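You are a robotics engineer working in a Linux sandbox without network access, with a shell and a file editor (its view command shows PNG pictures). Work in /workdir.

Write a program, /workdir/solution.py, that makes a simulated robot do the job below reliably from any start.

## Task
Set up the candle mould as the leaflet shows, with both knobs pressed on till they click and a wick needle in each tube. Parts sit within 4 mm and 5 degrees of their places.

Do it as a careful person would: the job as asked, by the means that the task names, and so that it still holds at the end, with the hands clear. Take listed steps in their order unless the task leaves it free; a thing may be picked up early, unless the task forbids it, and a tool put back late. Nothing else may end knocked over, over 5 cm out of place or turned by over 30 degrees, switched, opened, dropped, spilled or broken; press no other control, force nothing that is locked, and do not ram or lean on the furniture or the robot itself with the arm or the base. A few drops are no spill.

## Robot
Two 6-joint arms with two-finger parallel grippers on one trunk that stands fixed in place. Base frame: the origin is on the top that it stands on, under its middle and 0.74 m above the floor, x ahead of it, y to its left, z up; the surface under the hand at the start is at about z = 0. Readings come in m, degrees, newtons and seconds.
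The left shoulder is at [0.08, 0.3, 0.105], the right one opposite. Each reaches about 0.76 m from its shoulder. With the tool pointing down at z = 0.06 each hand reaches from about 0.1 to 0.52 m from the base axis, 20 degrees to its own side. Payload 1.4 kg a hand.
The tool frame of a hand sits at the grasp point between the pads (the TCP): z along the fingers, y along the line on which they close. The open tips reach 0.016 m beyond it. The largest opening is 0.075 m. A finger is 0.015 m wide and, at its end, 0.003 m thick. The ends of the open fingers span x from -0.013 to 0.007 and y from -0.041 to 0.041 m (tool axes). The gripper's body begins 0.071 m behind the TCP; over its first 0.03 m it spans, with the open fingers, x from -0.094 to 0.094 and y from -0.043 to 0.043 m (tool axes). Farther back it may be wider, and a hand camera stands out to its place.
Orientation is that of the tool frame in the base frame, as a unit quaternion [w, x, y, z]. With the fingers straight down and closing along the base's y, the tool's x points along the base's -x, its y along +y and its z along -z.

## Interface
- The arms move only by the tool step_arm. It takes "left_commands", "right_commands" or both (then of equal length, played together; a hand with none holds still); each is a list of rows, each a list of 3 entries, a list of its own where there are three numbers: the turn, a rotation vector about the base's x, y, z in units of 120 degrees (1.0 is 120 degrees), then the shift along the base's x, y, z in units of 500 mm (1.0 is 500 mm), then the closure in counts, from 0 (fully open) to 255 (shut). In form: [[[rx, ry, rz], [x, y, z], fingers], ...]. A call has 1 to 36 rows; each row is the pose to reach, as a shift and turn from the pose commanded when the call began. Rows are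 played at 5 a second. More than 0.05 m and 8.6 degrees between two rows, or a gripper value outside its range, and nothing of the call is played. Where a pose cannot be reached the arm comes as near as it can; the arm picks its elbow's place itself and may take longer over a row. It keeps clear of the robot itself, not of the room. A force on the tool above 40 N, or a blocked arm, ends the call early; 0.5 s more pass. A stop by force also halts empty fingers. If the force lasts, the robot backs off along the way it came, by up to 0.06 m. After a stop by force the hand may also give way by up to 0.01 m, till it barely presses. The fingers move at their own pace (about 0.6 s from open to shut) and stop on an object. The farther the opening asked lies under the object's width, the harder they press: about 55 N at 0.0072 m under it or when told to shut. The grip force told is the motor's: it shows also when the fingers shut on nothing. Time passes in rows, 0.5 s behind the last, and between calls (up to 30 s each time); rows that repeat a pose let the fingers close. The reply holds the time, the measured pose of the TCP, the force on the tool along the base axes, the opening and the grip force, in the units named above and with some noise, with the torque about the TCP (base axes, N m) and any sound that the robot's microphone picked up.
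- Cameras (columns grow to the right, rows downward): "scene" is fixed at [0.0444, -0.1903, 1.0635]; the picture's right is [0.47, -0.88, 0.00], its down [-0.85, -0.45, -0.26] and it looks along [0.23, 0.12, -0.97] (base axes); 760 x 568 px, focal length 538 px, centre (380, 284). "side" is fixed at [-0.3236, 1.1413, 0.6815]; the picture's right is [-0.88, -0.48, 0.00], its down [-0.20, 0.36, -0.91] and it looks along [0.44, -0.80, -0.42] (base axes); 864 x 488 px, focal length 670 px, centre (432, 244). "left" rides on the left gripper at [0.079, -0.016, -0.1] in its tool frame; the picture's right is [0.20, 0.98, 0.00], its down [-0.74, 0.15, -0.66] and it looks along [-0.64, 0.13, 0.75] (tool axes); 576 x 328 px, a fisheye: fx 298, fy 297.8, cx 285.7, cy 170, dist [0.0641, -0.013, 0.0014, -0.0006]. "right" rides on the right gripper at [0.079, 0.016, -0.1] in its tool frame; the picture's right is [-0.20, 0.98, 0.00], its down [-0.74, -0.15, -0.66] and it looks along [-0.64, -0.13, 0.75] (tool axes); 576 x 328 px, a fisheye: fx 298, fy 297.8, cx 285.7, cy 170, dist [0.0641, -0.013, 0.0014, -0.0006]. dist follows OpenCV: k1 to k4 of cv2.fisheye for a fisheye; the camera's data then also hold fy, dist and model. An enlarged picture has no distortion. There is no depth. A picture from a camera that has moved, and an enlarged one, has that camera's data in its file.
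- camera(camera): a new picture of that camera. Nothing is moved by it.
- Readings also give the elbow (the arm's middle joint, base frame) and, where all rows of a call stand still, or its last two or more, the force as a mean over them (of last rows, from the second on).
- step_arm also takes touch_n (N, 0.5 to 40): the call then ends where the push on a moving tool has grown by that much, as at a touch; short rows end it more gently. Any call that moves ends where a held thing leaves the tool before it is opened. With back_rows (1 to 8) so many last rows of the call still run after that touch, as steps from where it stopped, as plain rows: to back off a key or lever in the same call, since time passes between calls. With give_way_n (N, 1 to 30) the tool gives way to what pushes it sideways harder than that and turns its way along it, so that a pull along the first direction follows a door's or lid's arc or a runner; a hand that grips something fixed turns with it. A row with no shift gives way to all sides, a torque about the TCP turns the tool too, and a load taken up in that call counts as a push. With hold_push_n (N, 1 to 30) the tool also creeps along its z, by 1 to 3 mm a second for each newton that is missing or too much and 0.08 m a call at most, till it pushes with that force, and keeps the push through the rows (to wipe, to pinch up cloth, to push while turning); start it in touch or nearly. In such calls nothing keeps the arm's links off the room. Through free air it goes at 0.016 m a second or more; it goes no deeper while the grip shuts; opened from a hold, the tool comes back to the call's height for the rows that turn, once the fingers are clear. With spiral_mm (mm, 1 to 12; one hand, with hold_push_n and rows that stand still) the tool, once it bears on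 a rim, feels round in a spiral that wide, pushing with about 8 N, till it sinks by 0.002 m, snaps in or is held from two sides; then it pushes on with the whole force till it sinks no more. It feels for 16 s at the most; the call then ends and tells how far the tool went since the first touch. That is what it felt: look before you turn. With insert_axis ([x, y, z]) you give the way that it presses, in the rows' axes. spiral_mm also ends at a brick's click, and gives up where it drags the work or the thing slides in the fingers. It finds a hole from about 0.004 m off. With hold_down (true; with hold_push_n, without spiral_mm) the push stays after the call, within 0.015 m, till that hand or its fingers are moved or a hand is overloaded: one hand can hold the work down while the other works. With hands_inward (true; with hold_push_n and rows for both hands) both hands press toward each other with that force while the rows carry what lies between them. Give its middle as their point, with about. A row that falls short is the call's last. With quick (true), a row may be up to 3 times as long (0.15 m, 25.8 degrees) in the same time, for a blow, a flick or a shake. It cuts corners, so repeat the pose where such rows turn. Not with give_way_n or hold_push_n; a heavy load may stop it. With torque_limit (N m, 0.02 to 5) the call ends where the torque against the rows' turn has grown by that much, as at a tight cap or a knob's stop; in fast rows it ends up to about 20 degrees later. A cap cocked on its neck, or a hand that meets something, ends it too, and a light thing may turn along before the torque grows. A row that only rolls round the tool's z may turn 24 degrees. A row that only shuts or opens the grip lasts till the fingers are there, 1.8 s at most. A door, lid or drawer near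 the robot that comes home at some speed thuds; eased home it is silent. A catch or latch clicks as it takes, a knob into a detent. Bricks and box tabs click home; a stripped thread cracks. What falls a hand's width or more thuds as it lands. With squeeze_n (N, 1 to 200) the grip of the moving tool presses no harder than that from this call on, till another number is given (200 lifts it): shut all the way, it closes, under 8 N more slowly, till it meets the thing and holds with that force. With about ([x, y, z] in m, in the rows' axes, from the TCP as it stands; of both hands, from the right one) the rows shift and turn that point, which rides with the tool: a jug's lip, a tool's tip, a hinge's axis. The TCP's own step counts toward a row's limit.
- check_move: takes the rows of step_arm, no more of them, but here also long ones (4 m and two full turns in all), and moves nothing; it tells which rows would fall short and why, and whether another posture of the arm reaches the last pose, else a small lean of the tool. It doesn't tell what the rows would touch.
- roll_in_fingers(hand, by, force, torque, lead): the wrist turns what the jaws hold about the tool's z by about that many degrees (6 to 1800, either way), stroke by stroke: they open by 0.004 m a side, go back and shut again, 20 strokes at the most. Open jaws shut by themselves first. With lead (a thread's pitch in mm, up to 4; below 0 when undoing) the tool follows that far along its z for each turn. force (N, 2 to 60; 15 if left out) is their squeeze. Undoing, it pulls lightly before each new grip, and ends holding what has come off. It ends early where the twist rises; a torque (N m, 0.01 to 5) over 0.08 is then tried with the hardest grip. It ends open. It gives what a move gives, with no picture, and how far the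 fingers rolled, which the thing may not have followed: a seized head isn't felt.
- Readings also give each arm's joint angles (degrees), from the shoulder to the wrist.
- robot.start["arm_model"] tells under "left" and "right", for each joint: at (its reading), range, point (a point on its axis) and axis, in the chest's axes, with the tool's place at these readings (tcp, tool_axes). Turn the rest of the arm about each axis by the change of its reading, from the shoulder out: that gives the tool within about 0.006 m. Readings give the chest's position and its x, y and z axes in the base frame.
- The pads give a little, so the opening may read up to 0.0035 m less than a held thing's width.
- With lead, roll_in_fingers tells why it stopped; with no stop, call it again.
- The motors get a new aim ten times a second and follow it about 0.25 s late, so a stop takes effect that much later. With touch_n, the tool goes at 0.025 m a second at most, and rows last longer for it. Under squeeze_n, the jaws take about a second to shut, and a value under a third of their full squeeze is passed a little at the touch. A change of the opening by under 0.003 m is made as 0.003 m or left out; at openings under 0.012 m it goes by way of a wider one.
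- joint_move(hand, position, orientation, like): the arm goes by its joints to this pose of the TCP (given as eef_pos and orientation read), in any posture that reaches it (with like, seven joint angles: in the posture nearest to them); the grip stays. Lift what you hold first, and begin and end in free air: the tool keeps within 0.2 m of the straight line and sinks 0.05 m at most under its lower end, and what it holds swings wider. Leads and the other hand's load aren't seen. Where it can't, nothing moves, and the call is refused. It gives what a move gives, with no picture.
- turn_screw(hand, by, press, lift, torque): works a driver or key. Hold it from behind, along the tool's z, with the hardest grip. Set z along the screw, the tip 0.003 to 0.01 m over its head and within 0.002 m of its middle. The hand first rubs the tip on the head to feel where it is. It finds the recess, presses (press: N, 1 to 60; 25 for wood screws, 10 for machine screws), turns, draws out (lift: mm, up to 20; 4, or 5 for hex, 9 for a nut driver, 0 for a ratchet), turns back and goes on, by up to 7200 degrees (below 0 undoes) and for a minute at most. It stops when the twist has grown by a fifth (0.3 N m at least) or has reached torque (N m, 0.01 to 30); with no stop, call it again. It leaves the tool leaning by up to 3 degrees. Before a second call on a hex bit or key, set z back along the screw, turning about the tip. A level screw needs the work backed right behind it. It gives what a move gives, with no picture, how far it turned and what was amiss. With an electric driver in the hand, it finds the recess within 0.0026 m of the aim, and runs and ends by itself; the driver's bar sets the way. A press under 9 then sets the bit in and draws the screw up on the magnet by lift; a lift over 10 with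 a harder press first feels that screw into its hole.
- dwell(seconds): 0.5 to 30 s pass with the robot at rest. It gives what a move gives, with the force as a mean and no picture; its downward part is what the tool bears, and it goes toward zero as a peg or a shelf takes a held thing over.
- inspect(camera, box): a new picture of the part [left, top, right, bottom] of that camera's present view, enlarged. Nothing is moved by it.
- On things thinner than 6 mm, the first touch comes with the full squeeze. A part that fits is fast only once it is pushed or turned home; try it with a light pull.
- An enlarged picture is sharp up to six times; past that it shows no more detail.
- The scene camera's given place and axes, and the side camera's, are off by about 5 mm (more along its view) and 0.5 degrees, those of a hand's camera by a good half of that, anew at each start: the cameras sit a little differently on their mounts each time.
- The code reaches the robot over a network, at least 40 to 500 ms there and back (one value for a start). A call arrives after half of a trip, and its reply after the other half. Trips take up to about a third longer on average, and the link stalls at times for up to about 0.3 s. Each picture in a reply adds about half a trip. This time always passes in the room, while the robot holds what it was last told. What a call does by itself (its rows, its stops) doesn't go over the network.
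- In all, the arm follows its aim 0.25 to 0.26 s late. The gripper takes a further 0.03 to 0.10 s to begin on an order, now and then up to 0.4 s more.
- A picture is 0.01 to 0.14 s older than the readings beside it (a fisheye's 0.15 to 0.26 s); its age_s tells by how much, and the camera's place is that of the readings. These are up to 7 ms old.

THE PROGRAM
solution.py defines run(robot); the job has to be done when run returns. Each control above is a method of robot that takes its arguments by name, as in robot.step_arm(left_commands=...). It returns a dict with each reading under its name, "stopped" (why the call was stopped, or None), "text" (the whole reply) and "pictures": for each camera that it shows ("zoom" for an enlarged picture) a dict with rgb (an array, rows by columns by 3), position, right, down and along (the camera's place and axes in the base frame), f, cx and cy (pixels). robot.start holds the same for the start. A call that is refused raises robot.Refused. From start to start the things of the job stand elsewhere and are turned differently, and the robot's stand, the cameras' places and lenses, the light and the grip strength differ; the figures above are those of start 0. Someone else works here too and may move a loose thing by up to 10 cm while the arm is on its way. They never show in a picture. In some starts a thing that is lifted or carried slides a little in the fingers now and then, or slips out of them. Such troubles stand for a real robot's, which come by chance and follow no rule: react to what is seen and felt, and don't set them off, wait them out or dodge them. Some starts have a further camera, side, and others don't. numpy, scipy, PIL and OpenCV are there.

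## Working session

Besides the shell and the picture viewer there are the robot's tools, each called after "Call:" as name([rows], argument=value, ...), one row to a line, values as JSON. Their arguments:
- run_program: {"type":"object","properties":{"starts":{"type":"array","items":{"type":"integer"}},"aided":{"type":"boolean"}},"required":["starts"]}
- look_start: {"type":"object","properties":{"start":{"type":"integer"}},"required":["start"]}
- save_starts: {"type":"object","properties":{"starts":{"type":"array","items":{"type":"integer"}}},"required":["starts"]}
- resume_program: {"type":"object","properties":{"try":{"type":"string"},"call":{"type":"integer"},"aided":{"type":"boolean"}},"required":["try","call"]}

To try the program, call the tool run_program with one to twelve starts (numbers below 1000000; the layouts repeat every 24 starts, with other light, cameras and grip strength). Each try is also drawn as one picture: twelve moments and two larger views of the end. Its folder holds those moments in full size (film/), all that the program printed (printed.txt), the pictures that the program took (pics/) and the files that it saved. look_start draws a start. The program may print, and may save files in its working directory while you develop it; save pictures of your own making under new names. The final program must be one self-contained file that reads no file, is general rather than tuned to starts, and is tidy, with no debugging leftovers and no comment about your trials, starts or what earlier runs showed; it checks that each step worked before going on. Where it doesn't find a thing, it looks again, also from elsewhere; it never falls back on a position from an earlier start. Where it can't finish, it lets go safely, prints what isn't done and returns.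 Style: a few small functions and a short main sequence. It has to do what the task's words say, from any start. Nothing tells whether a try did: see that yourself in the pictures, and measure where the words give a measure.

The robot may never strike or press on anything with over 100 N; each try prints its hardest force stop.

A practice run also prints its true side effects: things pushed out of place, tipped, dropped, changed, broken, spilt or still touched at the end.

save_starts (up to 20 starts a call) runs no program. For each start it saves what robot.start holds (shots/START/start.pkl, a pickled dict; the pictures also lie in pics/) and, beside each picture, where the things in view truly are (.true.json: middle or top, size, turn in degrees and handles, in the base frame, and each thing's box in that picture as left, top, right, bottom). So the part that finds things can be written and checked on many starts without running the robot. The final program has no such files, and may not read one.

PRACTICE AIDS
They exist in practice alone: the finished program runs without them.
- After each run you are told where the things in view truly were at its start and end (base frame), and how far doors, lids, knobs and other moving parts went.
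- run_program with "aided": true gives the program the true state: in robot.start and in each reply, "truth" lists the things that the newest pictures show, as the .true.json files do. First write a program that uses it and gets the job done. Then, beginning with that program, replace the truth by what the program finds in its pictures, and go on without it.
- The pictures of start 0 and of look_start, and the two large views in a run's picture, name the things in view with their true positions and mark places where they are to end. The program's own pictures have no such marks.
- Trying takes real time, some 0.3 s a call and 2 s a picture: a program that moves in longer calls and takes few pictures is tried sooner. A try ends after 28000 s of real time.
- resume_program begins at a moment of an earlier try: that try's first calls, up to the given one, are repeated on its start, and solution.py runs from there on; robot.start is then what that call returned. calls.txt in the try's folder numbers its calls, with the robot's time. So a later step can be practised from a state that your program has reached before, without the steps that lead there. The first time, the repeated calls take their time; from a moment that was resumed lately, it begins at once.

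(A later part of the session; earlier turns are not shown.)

```bash
cd /workdir && ls && wc -l src/*.py && cat src/a_geometry.py
```

```text
ba.py
ba2.py
calib.pkl
calib2.pkl
cam3.pkl
core0.py
dev.py
exp1.py
exp2.py
exp3.py
exp4.py
exp5.py
fr.py
kin0.py
km.py
km2.py
km3.py
mont.py
pics
runs
shots
solution.py
src
start0
t.py
t2.py
track.pkl
truth.py
ts.py
  280 src/a_geometry.py
  142 src/b_vision.py
  142 src/c_kinematics.py
  185 src/d_search.py
  749 total
"""Sets up the candle mould: rack plate, two knobs, four tubes, four wick needles.

Lengths are in mm and poses are 4 x 4 matrices in the base frame. Each thing is a list of boxes and
cones; these shapes are fitted to the edges in the pictures and are the obstacles for the planner.
"""
import cv2
import numpy as np
from scipy.spatial.transform import Rotation

X, Y, Z = np.eye(3)


# ---------------------------------------------------------------- poses

def pose(place=(0, 0, 0), axes=np.eye(3)):
    place, axes = np.asarray(place, float), np.asarray(axes, float)
    result = np.zeros(np.broadcast_shapes(place.shape[:-1], axes.shape[:-2]) + (4, 4))
    result[..., :3, :3], result[..., :3, 3], result[..., 3, 3] = axes, place, 1
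    return result


def shift(x=0, y=0, z=0):
    return pose(np.stack(np.broadcast_arrays(x, y, z), -1))


def turn(axis, degrees):
    angle = np.radians(degrees)
    i, j = (axis + 1) % 3, (axis + 2) % 3
    result = np.tile(np.eye(4), np.shape(angle) + (1, 1))
    result[..., i, i] = result[..., j, j] = np.cos(angle)
    result[..., j, i], result[..., i, j] = np.sin(angle), -np.sin(angle)
    return result


def inverse(frame):
    axes = np.swapaxes(frame[..., :3, :3], -1, -2)
    return pose(-(axes @ frame[..., :3, 3:])[..., 0], axes)


def apply(frame, points):
    return np.asarray(points, float) @ np.swapaxes(frame[..., :3, :3], -1, -2) + (
        frame[..., :3, 3] if np.ndim(points) == 1 else frame[..., None, :3, 3])


def length(vectors):
    return np.linalg.norm(vectors, axis=-1)


def unit(vectors):
    return vectors / (length(vectors)[..., None] + 1e-12)


def twisted(frame, twist, pivot):
    """The frame, turned about the pivot by twist[3:] (radians) and shifted by twist[:3]."""
    spin = Rotation.from_rotvec(twist[3:]).as_matrix()
    return pose(pivot + twist[:3] - spin @ pivot, spin) @ frame


def twist_between(start, end):
    spin = Rotation.from_matrix(end[:3, :3] @ start[:3, :3].T).as_rotvec()
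    return np.r_[end[:3, 3] - start[:3, 3], spin]


def along(direction, place):
    """A pose whose z is the direction, with its y level."""
    z = unit(np.asarray(direction, float))
    y = unit(np.cross(Z, z)) if abs(z[2]) < 0.99999 else Y
    return pose(place, np.c_[np.cross(y, z), y, z])


# ---------------------------------------------------------------- shapes

TABLE, WOOD, PALE, GREEN, BLACK, HOLE, BORE, RED, BLUE, WHITE, CORK, STEEL, UNKNOWN = range(13)
# each colour against the table's, in log units: brightness, red over green, green over blue, and their spreads
TONES = np.array([[0, 0, 0, 0.2, 0.022, 0.025], [0.08, 0.19, 0.2, 0.27, 0.04, 0.06],
                  [0.47, 0.06, 0.15, 0.2, 0.05, 0.055], [-0.36, -0.15, -0.06, 0.2, 0.03, 0.03],
                  [-0.6, -0.06, -0.09, 0.17, 0.025, 0.03], [-1.2, -0.09, -0.08, 0.3, 0.07, 0.07],
                  [-0.56, -0.01, -0.04, 0.3, 0.07, 0.07], [-0.22, 0.62, -0.04, 0.25, 0.2, 0.05],
                  [-0.14, -0.29, -0.49, 0.22, 0.07, 0.08], [0.7, -0.07, -0.06, 0.28, 0.045, 0.055],
                  [0.2, 0.15, 0.18, 0.28, 0.07, 0.07], [0.1, -0.07, -0.07, 0.4, 0.03, 0.035],
                  [-0.5, -0.1, -0.15, 0.3, 0.05, 0.05]], np.float32)
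TONE_MIX = np.array([[1 / 3, 1, 0], [1 / 3, -1, 1], [1 / 3, 0, -1]], np.float32)

# a finger in the tool's axes, as (z, least x, most x, thickness)
FINGER = [(-72, -96, 10, 29), (-58, -92, 9, 29), (-40, -50, 8, 16.5), (-16, -30, 6.7, 8.6), (16, -5.6, 5.4, 2.9)]


def loft(sections, colour, round_=False):
    """Solids that join the given level sections: (z, middle x, middle y, half width in x, half width in y)."""
    return [np.r_[low, high, round_, colour] for low, high in zip(sections, sections[1:]) if high[0] > low[0]]


def box(x, y, z0, z1, half_x, half_y, colour):
    return loft([(z, x, y, half_x, half_y) for z in (z0, z1)], colour)


def lathe(profile, colour, x=0, y=0):
    """Cones round an upright axis, through the given (height, radius) pairs."""
    return loft([(z, x, y, radius, radius) for z, radius in profile], colour, True)


def discs(places, z, radius, colour):
    return [row for x, y in places for row in lathe([(z - 0.2, radius), (z + 0.2, radius)], colour, x, y)]


def tube_shape(radius):
    return (lathe([(0, 3), (28.5, radius), (118, radius)], STEEL)
            + discs([(0, 0)], 118, radius - 2.5, HOLE))


def needle_shape(radius, colour):
    return (lathe([(0, 1), (5, 2), (75.5, 2)], WHITE)
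            + lathe([(75.5, radius - 6.7), (78.2, radius - 4.2), (85, radius - 4.2)], CORK)
            + lathe([(85, radius), (89, radius), (89, 7.4), (105, 7.4), (108, 6)], colour))


def holder_shape(x, y):
    return box(x, y, 0, 8, 58, 72, GREEN) + box(x, y, 8, 50, 58, 58, GREEN)


def finger_shape(gap, colour, sections=FINGER):
    return [row for side in (-1, 1) for row in loft(
        [(z, (back + front) / 2, side * (gap + thick) / 2, (front - back) / 2, thick / 2)
         for z, back, front, thick in sections], colour)]


PEG_Y, THICK_Y, SLIM_Y = 108, 24, 69
POST_TOP, PEG_TOP, PLATE_TOP, TUBE_FOOT = 74, 99, 86, 8
THICK_NESTS, SLIM_NESTS = [(43, 228), (43, 292)], [(-21, 228), (-21, 292)]
NEEDLE_NESTS = [(x, y) for x in (18, 82) for y in (-292, -228)]
SHAPES = {
    'base': box(0, 0, 0, 8, 40, 145, WOOD) + box(0, 0, 8, 20, 30, 125, WOOD)
    + discs([(0, y) for y in (-SLIM_Y, -THICK_Y, THICK_Y, SLIM_Y)], 20, 7, HOLE)
    + [row for y in (-PEG_Y, PEG_Y) for row in box(0, y, 20, POST_TOP, 21.5, 10.5, WOOD)
       + lathe([(POST_TOP, 4), (PEG_TOP - 3, 4), (PEG_TOP, 2.7)], PALE, 0, y)],
    'tube holder': holder_shape(11, 260) + discs(THICK_NESTS, 50, 17, HOLE) + discs(SLIM_NESTS, 50, 13.5, HOLE),
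    'needle holder': holder_shape(50, -260) + discs(NEEDLE_NESTS, 50, 3.3, HOLE),
    'plate rest': box(-102, -47, 0, 11.5, 32, 6, GREEN) + box(-102, 47, 0, 11.5, 32, 6, GREEN)
    + box(-102, 0, 0, 3, 8, 41, GREEN),
    'leaflet': loft([(0, -95, 0, 1.5, 210), (265, 54, 0, 1.5, 210)], WHITE)
    + loft([(0, 2, 0, 94, 170), (240, 45, 0, 1, 170)], UNKNOWN),
    'plate': box(0, 0, 0, 12, 24, 125, PALE) + discs([(0, -PEG_Y), (0, PEG_Y)], 12, 4.4, BORE)
    + discs([(0, -THICK_Y), (0, THICK_Y)], 12, 16.1, BORE) + discs([(0, -SLIM_Y), (0, SLIM_Y)], 12, 12.6, BORE),
    'knob': lathe([(0, 8.7), (15.5, 8.7), (15.5, 12.9), (25.5, 12.9), (30, 8.5)], BLACK),
    'thick tube': tube_shape(15.5),
    'slim tube': tube_shape(12),
    'red needle': needle_shape(16.5, RED),
    'blue needle': needle_shape(13, BLUE),
}
FIXTURES = ['base', 'tube holder', 'needle holder', 'plate rest']
SHAPES['fixtures'] = [row for name in FIXTURES for row in SHAPES[name]]
CORNERS = np.array([[-1, -1], [1, -1], [1, 1], [-1, 1]])


class Thing:
    """A shape at a pose."""

    def __init__(self, name, frame, shape=None):
        self.name, self.frame = name, frame
        self.shape = np.array(SHAPES[name] if shape is None else shape, float)
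        self.low, self.high = self.shape[:, :5], self.shape[:, 5:10]
        self.round, self.colour = self.shape[:, 10] > 0, self.shape[:, 11].astype(int)
        self.slope = (self.high - self.low) / (self.high - self.low)[:, :1]
        ends = np.vstack([self.low, self.high])
        self.least = np.r_[(ends[:, 1:3] - ends[:, 3:]).min(0), ends[:, 0].min()]
        self.most = np.r_[(ends[:, 1:3] + ends[:, 3:]).max(0), ends[:, 0].max()]

    def at(self, frame):
        return Thing(self.name, frame, self.shape)

    @property
    def middle(self):
        return apply(self.frame, (self.least + self.most) / 2)

    @property
    def axis(self):
        return self.frame[:3, 2]

    def distance(self, points, beyond=1e3):
        """Signed distance of the points from the surface; only a lower bound where it is over beyond."""
        local = apply(inverse(self.frame), points)
        result = np.maximum(self.least - local, local - self.most).max(-1)
        near, solid = result < beyond, self.high[:, 0] - self.low[:, 0] > 0.5
        low, high, slope, round_ = self.low[solid], self.high[solid], self.slope[solid], self.round[solid]
        x, y, z = local[near].T[..., None]
        rise = np.clip(z, low[:, 0], high[:, 0]) - low[:, 0]
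        mid_x, mid_y, half_x, half_y = (low[:, k] + slope[:, k] * rise for k in range(1, 5))
        dx, dy = abs(x - mid_x), abs(y - mid_y)
        gaps = ((np.where(round_, np.hypot(dx, dy), dx) - half_x) / np.hypot(1, abs(slope[:, 1]) + abs(slope[:, 3])),
                np.where(round_, -1e3, dy - half_y), np.maximum(low[:, 0] - z, z - high[:, 0]))
        outside = np.sqrt(sum(np.maximum(gap, 0) ** 2 for gap in gaps))
        result[near] = (outside + np.minimum(np.maximum(np.maximum(*gaps[:2]), gaps[2]), 0)).min(-1)
        return result

    def hit(self, eye, rays):
        """For each ray: the distance to the thing, the colour there and the upward part of the normal."""
        start, way = apply(inverse(self.frame), eye), rays @ self.frame[:3, :3] + 1e-9
        level = self.low + self.slope * (start[2] - self.low[:, :1])
        offset, ones = start[:2] - level[:, 1:3], np.ones((len(level), 1))
        normals = np.array([sign * ones * Z for sign in (-1, 1)] + [
            sign * np.eye(3)[k] - (sign * self.slope[:, 1 + k] + self.slope[:, 3 + k])[:, None] * Z
            for k in (0, 1) for sign in (-1, 1)])
        room = np.array([start[2] - self.low[:, 0], self.high[:, 0] - start[2]]
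                        + [level[:, 3 + k] - sign * offset[:, k] for k in (0, 1) for sign in (-1, 1)])
        rate = way @ normals.transpose(0, 2, 1)
        cuts = room[:, None] / rate
        growth, radius = way[:, 2:] * self.slope[:, 3], level[:, 3]
        qa = (way[:, :2] ** 2).sum(1)[:, None] - growth ** 2 + 1e-12
        qb = way[:, :2] @ offset.T - radius * growth
        root = qb * qb - qa * ((offset ** 2).sum(1) - radius ** 2)
        enter, leave = ((-qb + sign * np.sqrt(np.maximum(root, 0))) / qa for sign in (-1, 1))
        enter = np.where(~self.round | ((qa < 0) & (growth < 0)), -1e9, np.where(root < 0, 1e9, enter))
        leave = np.where(~self.round | ((qa < 0) & (growth > 0)), 1e9, leave)
        entries = np.r_[np.where(rate < 0, cuts, -1e9), enter[None]]
        near, face = entries.max(0), entries.argmax(0)
        near[(near > np.minimum(np.where(rate > 0, cuts, 1e9).min(0), leave)) | (near < 0)] = 1e6
        rows, first = np.arange(len(rays)), near.argmin(1)
        near, face = near[rows, first], face[rows, first]
        outward = np.c_[unit(offset[first] + way[:, :2] * near[:, None]), -self.slope[first, 3]]
        normal = unit(np.where(face[:, None] == 6, outward, normals[face % 6, first]))
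        return near, self.colour[first], normal @ self.frame[2, :3]

    def outline(self, eye, spacing):
        """Points on the thing's edges and silhouettes as seen from the eye, and their tangents."""
        eye, lines, rings = apply(inverse(self.frame), eye), [], set()
        for low, high, slope, round_ in zip(self.low, self.high, self.slope, self.round):
            sides = CORNERS
            if round_:
                rings |= {tuple(high), tuple(low if high[0] - low[0] > 0.5 else high)}
                away = eye[:2] - low[1:3]
                ratio = (low[3] + slope[3] * (eye[2] - low[0])) / (length(away) + 1e-9)
                if abs(ratio) >= 1 or high[0] - low[0] < 2:
                    continue
                angle = np.arctan2(away[1], away[0]) + np.array([-1, 1]) * np.arccos(ratio)
                sides = np.c_[np.cos(angle), np.sin(angle)]
            foot, top = (np.c_[end[1:3] + sides * end[3:], np.full(len(sides), end[0])] for end in (low, high))
            lines += zip(foot, top)
            if not round_:
                lines += [*zip(foot, np.roll(foot, 1, 0)), *zip(top, np.roll(top, 1, 0))]
        points, tangents = [], []
        for start, end in lines:
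            count = max(int(length(end - start) / spacing), 1)
            points.append(start + np.outer((np.arange(count) + 0.5) / count, end - start))
            tangents.append(np.tile(unit(end - start), (count, 1)))
        for z, x, y, radius, _ in sorted(rings):
            angle = np.linspace(0, 2 * np.pi, int(8 * radius / spacing) + 6, endpoint=False)
            points.append(np.c_[x + radius * np.cos(angle), y + radius * np.sin(angle), z + 0 * angle])
            tangents.append(np.c_[-np.sin(angle), np.cos(angle), 0 * angle])
        return apply(self.frame, np.vstack(points)), np.vstack(tangents) @ self.frame[:3, :3].T

    def balls(self):
        """Middles and radii of balls that roughly fill the shape, in its own axes."""
        balls = []
        for low, high in zip(self.low, self.high):
            if high[0] - low[0] > 0.5:
                radius = min(low[3] + high[3], low[4] + high[4], max(high[0] - low[0], 6)) / 2
                count = int(np.ceil((high[0] - low[0]) / max(1.5 * radius, 5)))
                for z, x, y, half_x, half_y in low + np.outer((np.arange(count) + 0.5) / count, high - low):
                    size = min(half_x, half_y, radius * 1.3)
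                    across = [np.linspace(size - half, half - size, int(np.ceil((half - size) / max(size, 3))) + 1)
                              for half in (half_x, half_y)]
                    spots = np.array([(dx, dy) for dx in across[0] for dy in across[1]])
                    if high[3] == high[4]:
                        spots *= np.minimum((half_x - size) / (length(spots) + 1e-9), 1)[:, None]
                    balls += [(x + dx, y + dy, z, size) for dx, dy in spots]
        return np.array(balls)


def cast(things, eye, rays):
    """Distance, colour, shade and index of the first thing on each ray; the table's index is -1."""
    near = np.where(rays[:, 2] < -1e-5, -eye[2] / np.minimum(rays[:, 2], -1e-5), 1e5)
    colour, upward, which = np.full(len(rays), TABLE), np.ones(len(rays)), np.full(len(rays), -1)
    for index, thing in enumerate(things):
        rows = np.flatnonzero(length(np.cross(rays, thing.middle - eye)) < length(thing.most - thing.least) / 2)
        if len(rows):
            distance, own, normal = thing.hit(eye, rays[rows])
            first = distance < np.minimum(near[rows], 1e5)
            rows = rows[first]
            near[rows], colour[rows], upward[rows], which[rows] = distance[first], own[first], normal[first], index
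    return near, colour, 0.27 * (upward - 1), which
```

```bash
cd /workdir && cat src/b_vision.py && cat src/c_kinematics.py
```

```text
# ---------------------------------------------------------------- fitting shapes to pictures

class View:
    """An undistorted picture and the pose of its camera."""

    def __init__(self, picture):
        self.rgb, self.f = picture['rgb'], picture['f']
        self.centre = np.array([picture['cx'], picture['cy']]) - 0.5
        self.size = np.array(self.rgb.shape[1::-1])
        axes = np.array([picture[name] for name in ('right', 'down', 'along')]).T
        self.frame = pose(1000 * np.asarray(picture['position']), Rotation.from_matrix(axes).as_matrix())
        self.tone = np.log(self.rgb.astype(np.float32) + 25)
        self.cache = {}

    @property
    def eye(self):
        return self.frame[:3, 3]

    def project(self, points):
        local = apply(inverse(self.frame), points)
        return self.centre + self.f * local[..., :2] / np.maximum(local[..., 2:], 1)

    def rays(self, pixels):
        return unit(np.c_[(pixels - self.centre) / self.f, np.ones(len(pixels))]) @ self.frame[:3, :3].T

    def shows(self, pixels, border=4):
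        return ((pixels > border) & (pixels < self.size - 1 - border)).all(-1)

    def slopes(self, blur):
        """The picture's gradients along its columns and rows, as the height of the step that they stand for."""
        if blur not in self.cache:
            soft = cv2.GaussianBlur(self.tone, (0, 0), blur)
            self.cache[blur] = [cv2.Sobel(soft, -1, *order, scale=np.hypot(blur, 1) * 2.5 / 8)
                                for order in ((1, 0), (0, 1))]
        return self.cache[blur]


def sample(image, pixels):
    return cv2.remap(image, pixels.astype(np.float32), None, cv2.INTER_LINEAR)


class Edges:
    """The edges of some things that a view should show, each with the change of colour across it."""

    def __init__(self, view, things, others, spacing):
        outlines = [thing.outline(view.eye, spacing) for thing in things]
        points, tangents = (np.vstack(part) for part in zip(*outlines))
        pixels = view.project(points)
        inside = view.shows(pixels) & ((points - view.eye) @ view.frame[:3, 2] > 25)
        points, tangents, pixels = points[inside], tangents[inside], pixels[inside]
        normals = unit(view.project(points + 0.1 * tangents) - pixels) @ [[0, 1], [-1, 0]]
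        depth = length(points - view.eye)
        step = normals * np.maximum(1.2, 0.45 * view.f / depth)[:, None]
        rays = view.rays(np.vstack([pixels - step, pixels + step]))
        near, colour, shade, which = (part.reshape(2, -1) for part in cast(things + others, view.eye, rays))
        contrast = np.diff(TONES[colour, :3] @ np.linalg.inv(TONE_MIX) + shade[..., None], axis=0)[0]
        shiny = (colour == STEEL).any(0) & (colour != HOLE).all(0)
        clear = np.where(shiny, (colour[0] != colour[1]) | (abs(near[0] - near[1]) > 15), length(contrast) > 0.15)
        own = (which >= 0) & (which < len(things))
        keep = clear & (near.min(0) > depth - np.where(own.all(0), 5, 7)) & own.any(0) & (colour != UNKNOWN).all(0)
        self.view, self.points, self.normals = view, points[keep], normals[keep].astype(np.float32)
        self.contrast, self.shiny = unit(contrast[keep]).astype(np.float32), shiny[keep]
        self.weight = np.where(shiny, 1, np.clip(length(contrast) / 0.6, 0.3, 1))[keep]

    def strength(self, pixels, blur):
        """How well the picture shows each edge at these pixels (trials by edges)."""
        across = sum(sample(slope, pixels) * self.normals[:, axis, None]
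                     for axis, slope in enumerate(self.view.slopes(blur)))
        return np.where(self.shiny, length(across), (across * self.contrast).sum(-1))

    def motion(self, twists, pivot):
        """How each of the twists moves the edges in the picture."""
        moves = twists[:, None, :3] + np.cross(twists[:, None, 3:], self.points - pivot)
        return (self.view.project(self.points + moves * 0.01) - self.view.project(self.points)) / 0.01


def rough_search(edges, freedom, pivot, trials):
    """The mix of the freedom's twists that lays the edges best on the picture, by annealed sampling."""
    random = np.random.default_rng(0)
    pixels, motion = edges.view.project(edges.points), edges.motion(freedom, pivot)
    sway = np.sqrt((motion ** 2).sum(-1).mean(-1))
    tries = random.normal(size=(trials, len(freedom))) * 1.2
    tries[0] = 0
    for blur in [size for size in (8, 5, 3, 2) if size < length(sway) / 2] + [1.2, 1.2]:
        moved = pixels + np.tensordot(tries, motion, 1)
        strength = edges.strength(moved, blur)
        score = strength / (abs(strength) + 0.25) @ edges.weight / edges.weight.sum() - 0.004 * (tries ** 2).sum(1)
        best = tries[np.argsort(-score)[:24]]
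        spread = np.minimum(blur / (sway + 1e-9), 1) * random.choice([0.25, 0.6], (600, 1))
        tries = np.vstack([best, best[np.arange(600) ** 2 * 24 // 600 ** 2] + random.normal(size=spread.shape) * spread])
    return best[0]


def nearest_edges(edges, pixels, reach):
    """For each edge, the offset along its normal of the best step in the picture, and that step's height."""
    offsets = np.arange(-reach - 1, reach + 1.1, 0.5)
    strength = edges.strength(pixels + offsets[:, None, None] * edges.normals, 0.9)
    before, middle, after = strength[:-2], strength[1:-1], strength[2:]
    peaks = np.where((middle > before) & (middle >= after), np.maximum(middle, 0), 0)
    nearness = np.exp(-0.5 * (offsets[1:-1, None] / reach) ** 2)
    best = (peaks / (peaks + 0.3) * nearness).argmax(0), np.arange(len(pixels))
    bend = np.minimum(before[best] - 2 * middle[best] + after[best], -1e-6)
    return offsets[1:-1][best[0]] + np.clip(0.25 * (before[best] - after[best]) / bend, -0.3, 0.3), peaks[best]


class Fit:
    """Moves some things together, by a mix of the freedom's twists, till their edges lie on the view's.

    motion is the move found, quality the share of edges that the picture bears out, seen the length of edge
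    in view, and information the inverse covariance of the mix as the picture alone gives it.
    """

    def __init__(self, view, things, others, freedom, pivot, spacing=3, trials=2000):
        self.mix, self.information = np.zeros(len(freedom)), np.zeros((len(freedom),) * 2)
        self.motion, self.quality, self.seen = np.eye(4), 0, 0
        for stage, reaches in enumerate(([], [5, 3], [3, 2, 2, 1.5])):
            placed = [thing.at(self.motion @ thing.frame) for thing in things]
            self.edges = edges = Edges(view, placed, others, spacing * (1.6 if stage == 0 else 1))
            if len(edges.points) < 8:
                return
            if stage == 0 and trials:
                self.mix = rough_search(edges, freedom, pivot, trials)
            start, pixels = self.mix, view.project(edges.points)
            motion = edges.motion(freedom, apply(self.motion, pivot))
            jacobian = (motion * edges.normals).sum(-1).T
            for reach in reaches:
                offset, height = nearest_edges(edges, pixels + np.tensordot(self.mix - start, motion, 1), reach)
                weight = edges.weight * height / (height + 0.15) / (1 + (2.5 * offset / reach) ** 2) ** 2
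                self.information = jacobian.T * weight @ jacobian
                self.mix = self.mix + np.linalg.solve(self.information + np.eye(len(freedom)),
                                                      jacobian.T * weight @ offset - self.mix)
            self.motion = twisted(np.eye(4), self.mix @ freedom, pivot)
        self.found = (abs(offset) < 1.3) & (height > 0.1)
        self.quality, self.seen = np.average(self.found, weights=edges.weight), edges.weight.sum() * spacing


def freedom(place, degrees, axes=np.eye(3)):
    """Twists as large as the expected errors of a pose: shifts along the axes and turns about them."""
    sizes = np.r_[np.broadcast_to(place, 3), np.radians(np.broadcast_to(degrees, 3))]
    return (np.kron(np.eye(2), axes.T) * sizes[:, None])[sizes > 0]


# ---------------------------------------------------------------- the arms' build

SIDES = {'left': -1, 'right': 1}
JOINT_RANGE = np.array([[-148, -88, 2, -88, 2, -118], [173, 118, 175, 88, 178, 118]])
JOINT_AXES, JOINT_ZERO = (2, 1, 1, 1, 2, 0), np.array([0, 0, 90, 0, 90, 0])
LINKS = np.array([[20, 0, 0], [0, 0, 264], [245, 0, 60], [74, 0, 0], [0, 0, 0], [166.3, 0, -44]])
CARRY, PARK = np.array([0, 0, 85, 55, 90, 0]), np.array([-88, -5, 85, 60, 90, 0])


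def shoulder(side):
    return np.array([60, -300 * side, 105])


def joint_signs(side):
    return np.array([side, 1, 1, 1, -side, side])


def links(side, joints):
    """The poses of the six links, each at its joint, and last the pose of the tool."""
    angles = (joints - JOINT_ZERO) * joint_signs(side)
    frame, frames = pose(shoulder(side)), []
    for k, axis in enumerate(JOINT_AXES):
        frames.append(frame @ turn(axis, angles[..., k]))
        frame = frames[-1] @ pose(LINKS[k])
    return frames + [frame @ turn(1, 90)]


def joints_for(side, tool):
    """The joint angles that give the tool's pose, and how many degrees they keep from their ends."""
    last = tool @ turn(1, -90)
    wrist = apply(last, -LINKS[5]) - shoulder(side)
    yaw = np.degrees(np.arctan2(wrist[..., 1], wrist[..., 0]))
    axes = turn(2, -yaw) @ last
    pitch = (np.arctan2(-axes[..., 2, 0], axes[..., 0, 0]) + 2) % (2 * np.pi) - 2
    sway, roll = np.arcsin(np.clip(axes[..., 1, 0], -1, 1)), np.arctan2(-axes[..., 1, 2], axes[..., 1, 1])
    out = length(wrist[..., :2]) - LINKS[0, 0] - LINKS[3, 0] * np.cos(pitch)
    up = wrist[..., 2] + LINKS[3, 0] * np.sin(pitch)
    upper, fore = length(LINKS[1:3])
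    bend = np.arccos(np.clip((out ** 2 + up ** 2 - upper ** 2 - fore ** 2) / (2 * upper * fore), -1, 1))
    lean = np.arctan2(out, up) - np.arctan2(fore * np.sin(bend), upper + fore * np.cos(bend))
    elbow = bend - np.arctan2(LINKS[2, 0], LINKS[2, 2])
    joints = np.degrees(np.stack([np.radians(yaw), lean, elbow, pitch - lean - elbow, sway, roll], -1))
    joints = joints * joint_signs(side) + JOINT_ZERO
    return joints, np.minimum(joint_margin(joints), np.degrees(bend) - 20)


def joint_margin(joints):
    return (np.minimum(joints - JOINT_RANGE[0], JOINT_RANGE[1] - joints) - [0, 0, 0, 0, 12, 0]).min(-1)


def hand_shape(side):
    """The gripper behind the fingers, with its camera, in the tool's axes."""
    return (box(-32, 0, -96, -72, 52, 50, UNKNOWN) + box(-80, 0, -122, -96, 15, 17, UNKNOWN)
            + lathe([(-166, 31), (-96, 31)], UNKNOWN, -44, 0))


def hand_balls(side, gap):
    camera = [(x, 16 * side * (x + 15) / 100, -126 + (x + 15) / 8, 7) for x in range(-5, 70, 12)]
    body = [(x, y, -84, 15) for x in (-68, -42, -16, 8) for y in (-37, -12, 12, 37)]
    wrist = [(-44, 0, z, 32) for z in (-110, -135)] + [(-80, 0, -108, 19), (88, 16 * side, -113, 21)]
    return np.vstack([Thing('fingers', np.eye(4), finger_shape(gap, UNKNOWN)).balls(), camera, body, wrist])


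LINK_BALLS = [(1, np.array([(0, 0, z, 46) for z in (130, 195, 264)])),
              (2, np.array([(x, 0, 60, 42) for x in (20, 75, 130, 185, 245)])),
              (3, np.array([(20, 0, 10, 42), (74, 0, 25, 38), (74, 0, -15, 34), (30, 0, 45, 30)]))]


def stand_things():
    """The robot's fixed parts: the camera pole and the feet of the arms."""
    pole = lathe([(0, 52), (100, 52)], UNKNOWN) + loft([(100, 0, 0, 28, 28), (600, -100, 0, 28, 28)], UNKNOWN)
    feet = [row for y in (-300, 300) for row in box(60, y, 0, 6, 38, 102, UNKNOWN)
            + lathe([(6, 52), (135, 52)], UNKNOWN, 62, y)]
    return [Thing('pole', np.eye(4), pole), Thing('feet', np.eye(4), feet)]


def arm_things(side, joints, gap):
    """An arm as things that hide what is behind them and are in the way."""
    frames = links(side, joints)
    upright = turn(1, 90)
    return [Thing('arm', frames[1], box(0, 0, -35, 300, 42, 50, UNKNOWN)),
            Thing('arm', frames[2], box(125, 0, 0, 95, 155, 44, UNKNOWN)),
            Thing('arm', frames[3] @ upright, box(-12, 0, -35, 110, 55, 42, UNKNOWN)),
            Thing('arm', frames[6], hand_shape(side) + finger_shape(gap, UNKNOWN)
                  + box(45, 12 * side, -135, -95, 62, 20, UNKNOWN))]


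def clearance(things, frames, balls, beyond=30, table=True):
    """For each frame, the least distance of its balls from the things and the table."""
    points = apply(frames, balls[:, :3])
    least = (points[..., 2] - balls[:, 3]).min(-1) if table else np.full(points.shape[:-2], 1e3)
    for thing in things:
        least = np.minimum(least, (thing.distance(points, beyond + balls[:, 3].max()) - balls[:, 3]).min(-1))
    return least


def arm_clearance(side, joints, things, balls, beyond=30):
    """For each posture, the least distance of the arm and the tool's balls from the things and the upper arm."""
    frames = links(side, joints)
    own = apply(inverse(frames[1]) @ frames[6], balls[:, :3])
    least = (length(own - np.clip(own[..., 2:], 0, LINKS[1, 2]) * Z) - balls[:, 3] - 40).min(-1)
    for link, spots in LINK_BALLS + [(6, balls)]:
        least = np.minimum(least, clearance(things, frames[link], spots, beyond))
    return least


def steps_between(side, start, end, most=30):
    """Postures from one to the other, such that the tool goes at most so many mm and 7 degrees a step."""
    tool = links(side, np.linspace(start, end, 13))[6]
    spin = Rotation.from_matrix(tool[1:, :3, :3] @ tool[:-1, :3, :3].transpose(0, 2, 1)).magnitude()
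    pace = max(length(np.diff(tool[:, :3, 3], axis=0)).max() / most, np.degrees(spin.max()) / 7)
    return np.linspace(start, end, int(12 * pace) + 2)[1:]


def route(side, start, goal, things, balls, room=25):
    """Postures that lead from start to goal and keep clear of the things, or None."""
    random = np.random.default_rng(0)
    ends = arm_clearance(side, np.array([start, goal]), things, balls)
    known = {}

    def free(one, other):
        key = (*one, *other)
        if key not in known:
            path = steps_between(side, one, other, 20)
            tool = links(side, np.vstack([path, start, goal]))[6][:, :3, 3]
            needed = np.minimum(room, (ends - 2 + 0.15 * length(tool[:-2, None] - tool[-2:])).min(1))
            known[key] = (arm_clearance(side, path, things, balls) >= needed).all()
        return known[key]

    def raised(joints):
        share = random.uniform(0, 1, (40, 1)) * [0, 1, 1, 1, 0, 0]
        tries = joints + share * (CARRY - joints) + random.normal(size=(40, 6)) * [8, 12, 14, 12, 6, 6]
        return [joints] + list(tries[(joint_margin(tries) > 3) & (tries[:, 2] > 40)])

    options = [[start, one, other, goal] for one in raised(start) for other in raised(goal)]
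    for corners in sorted(options, key=lambda way: length(np.diff(way, axis=0) * [1, 1, 1, 0.6, 0.5, 0.3]).sum()):
        legs = [(one, other) for one, other in zip(corners, corners[1:]) if (one != other).any()]
        if all(free(*leg) for leg in legs[:1] + legs[:0:-1]):
            return np.vstack([start] + [steps_between(side, *leg) for leg in legs])
    return None
```

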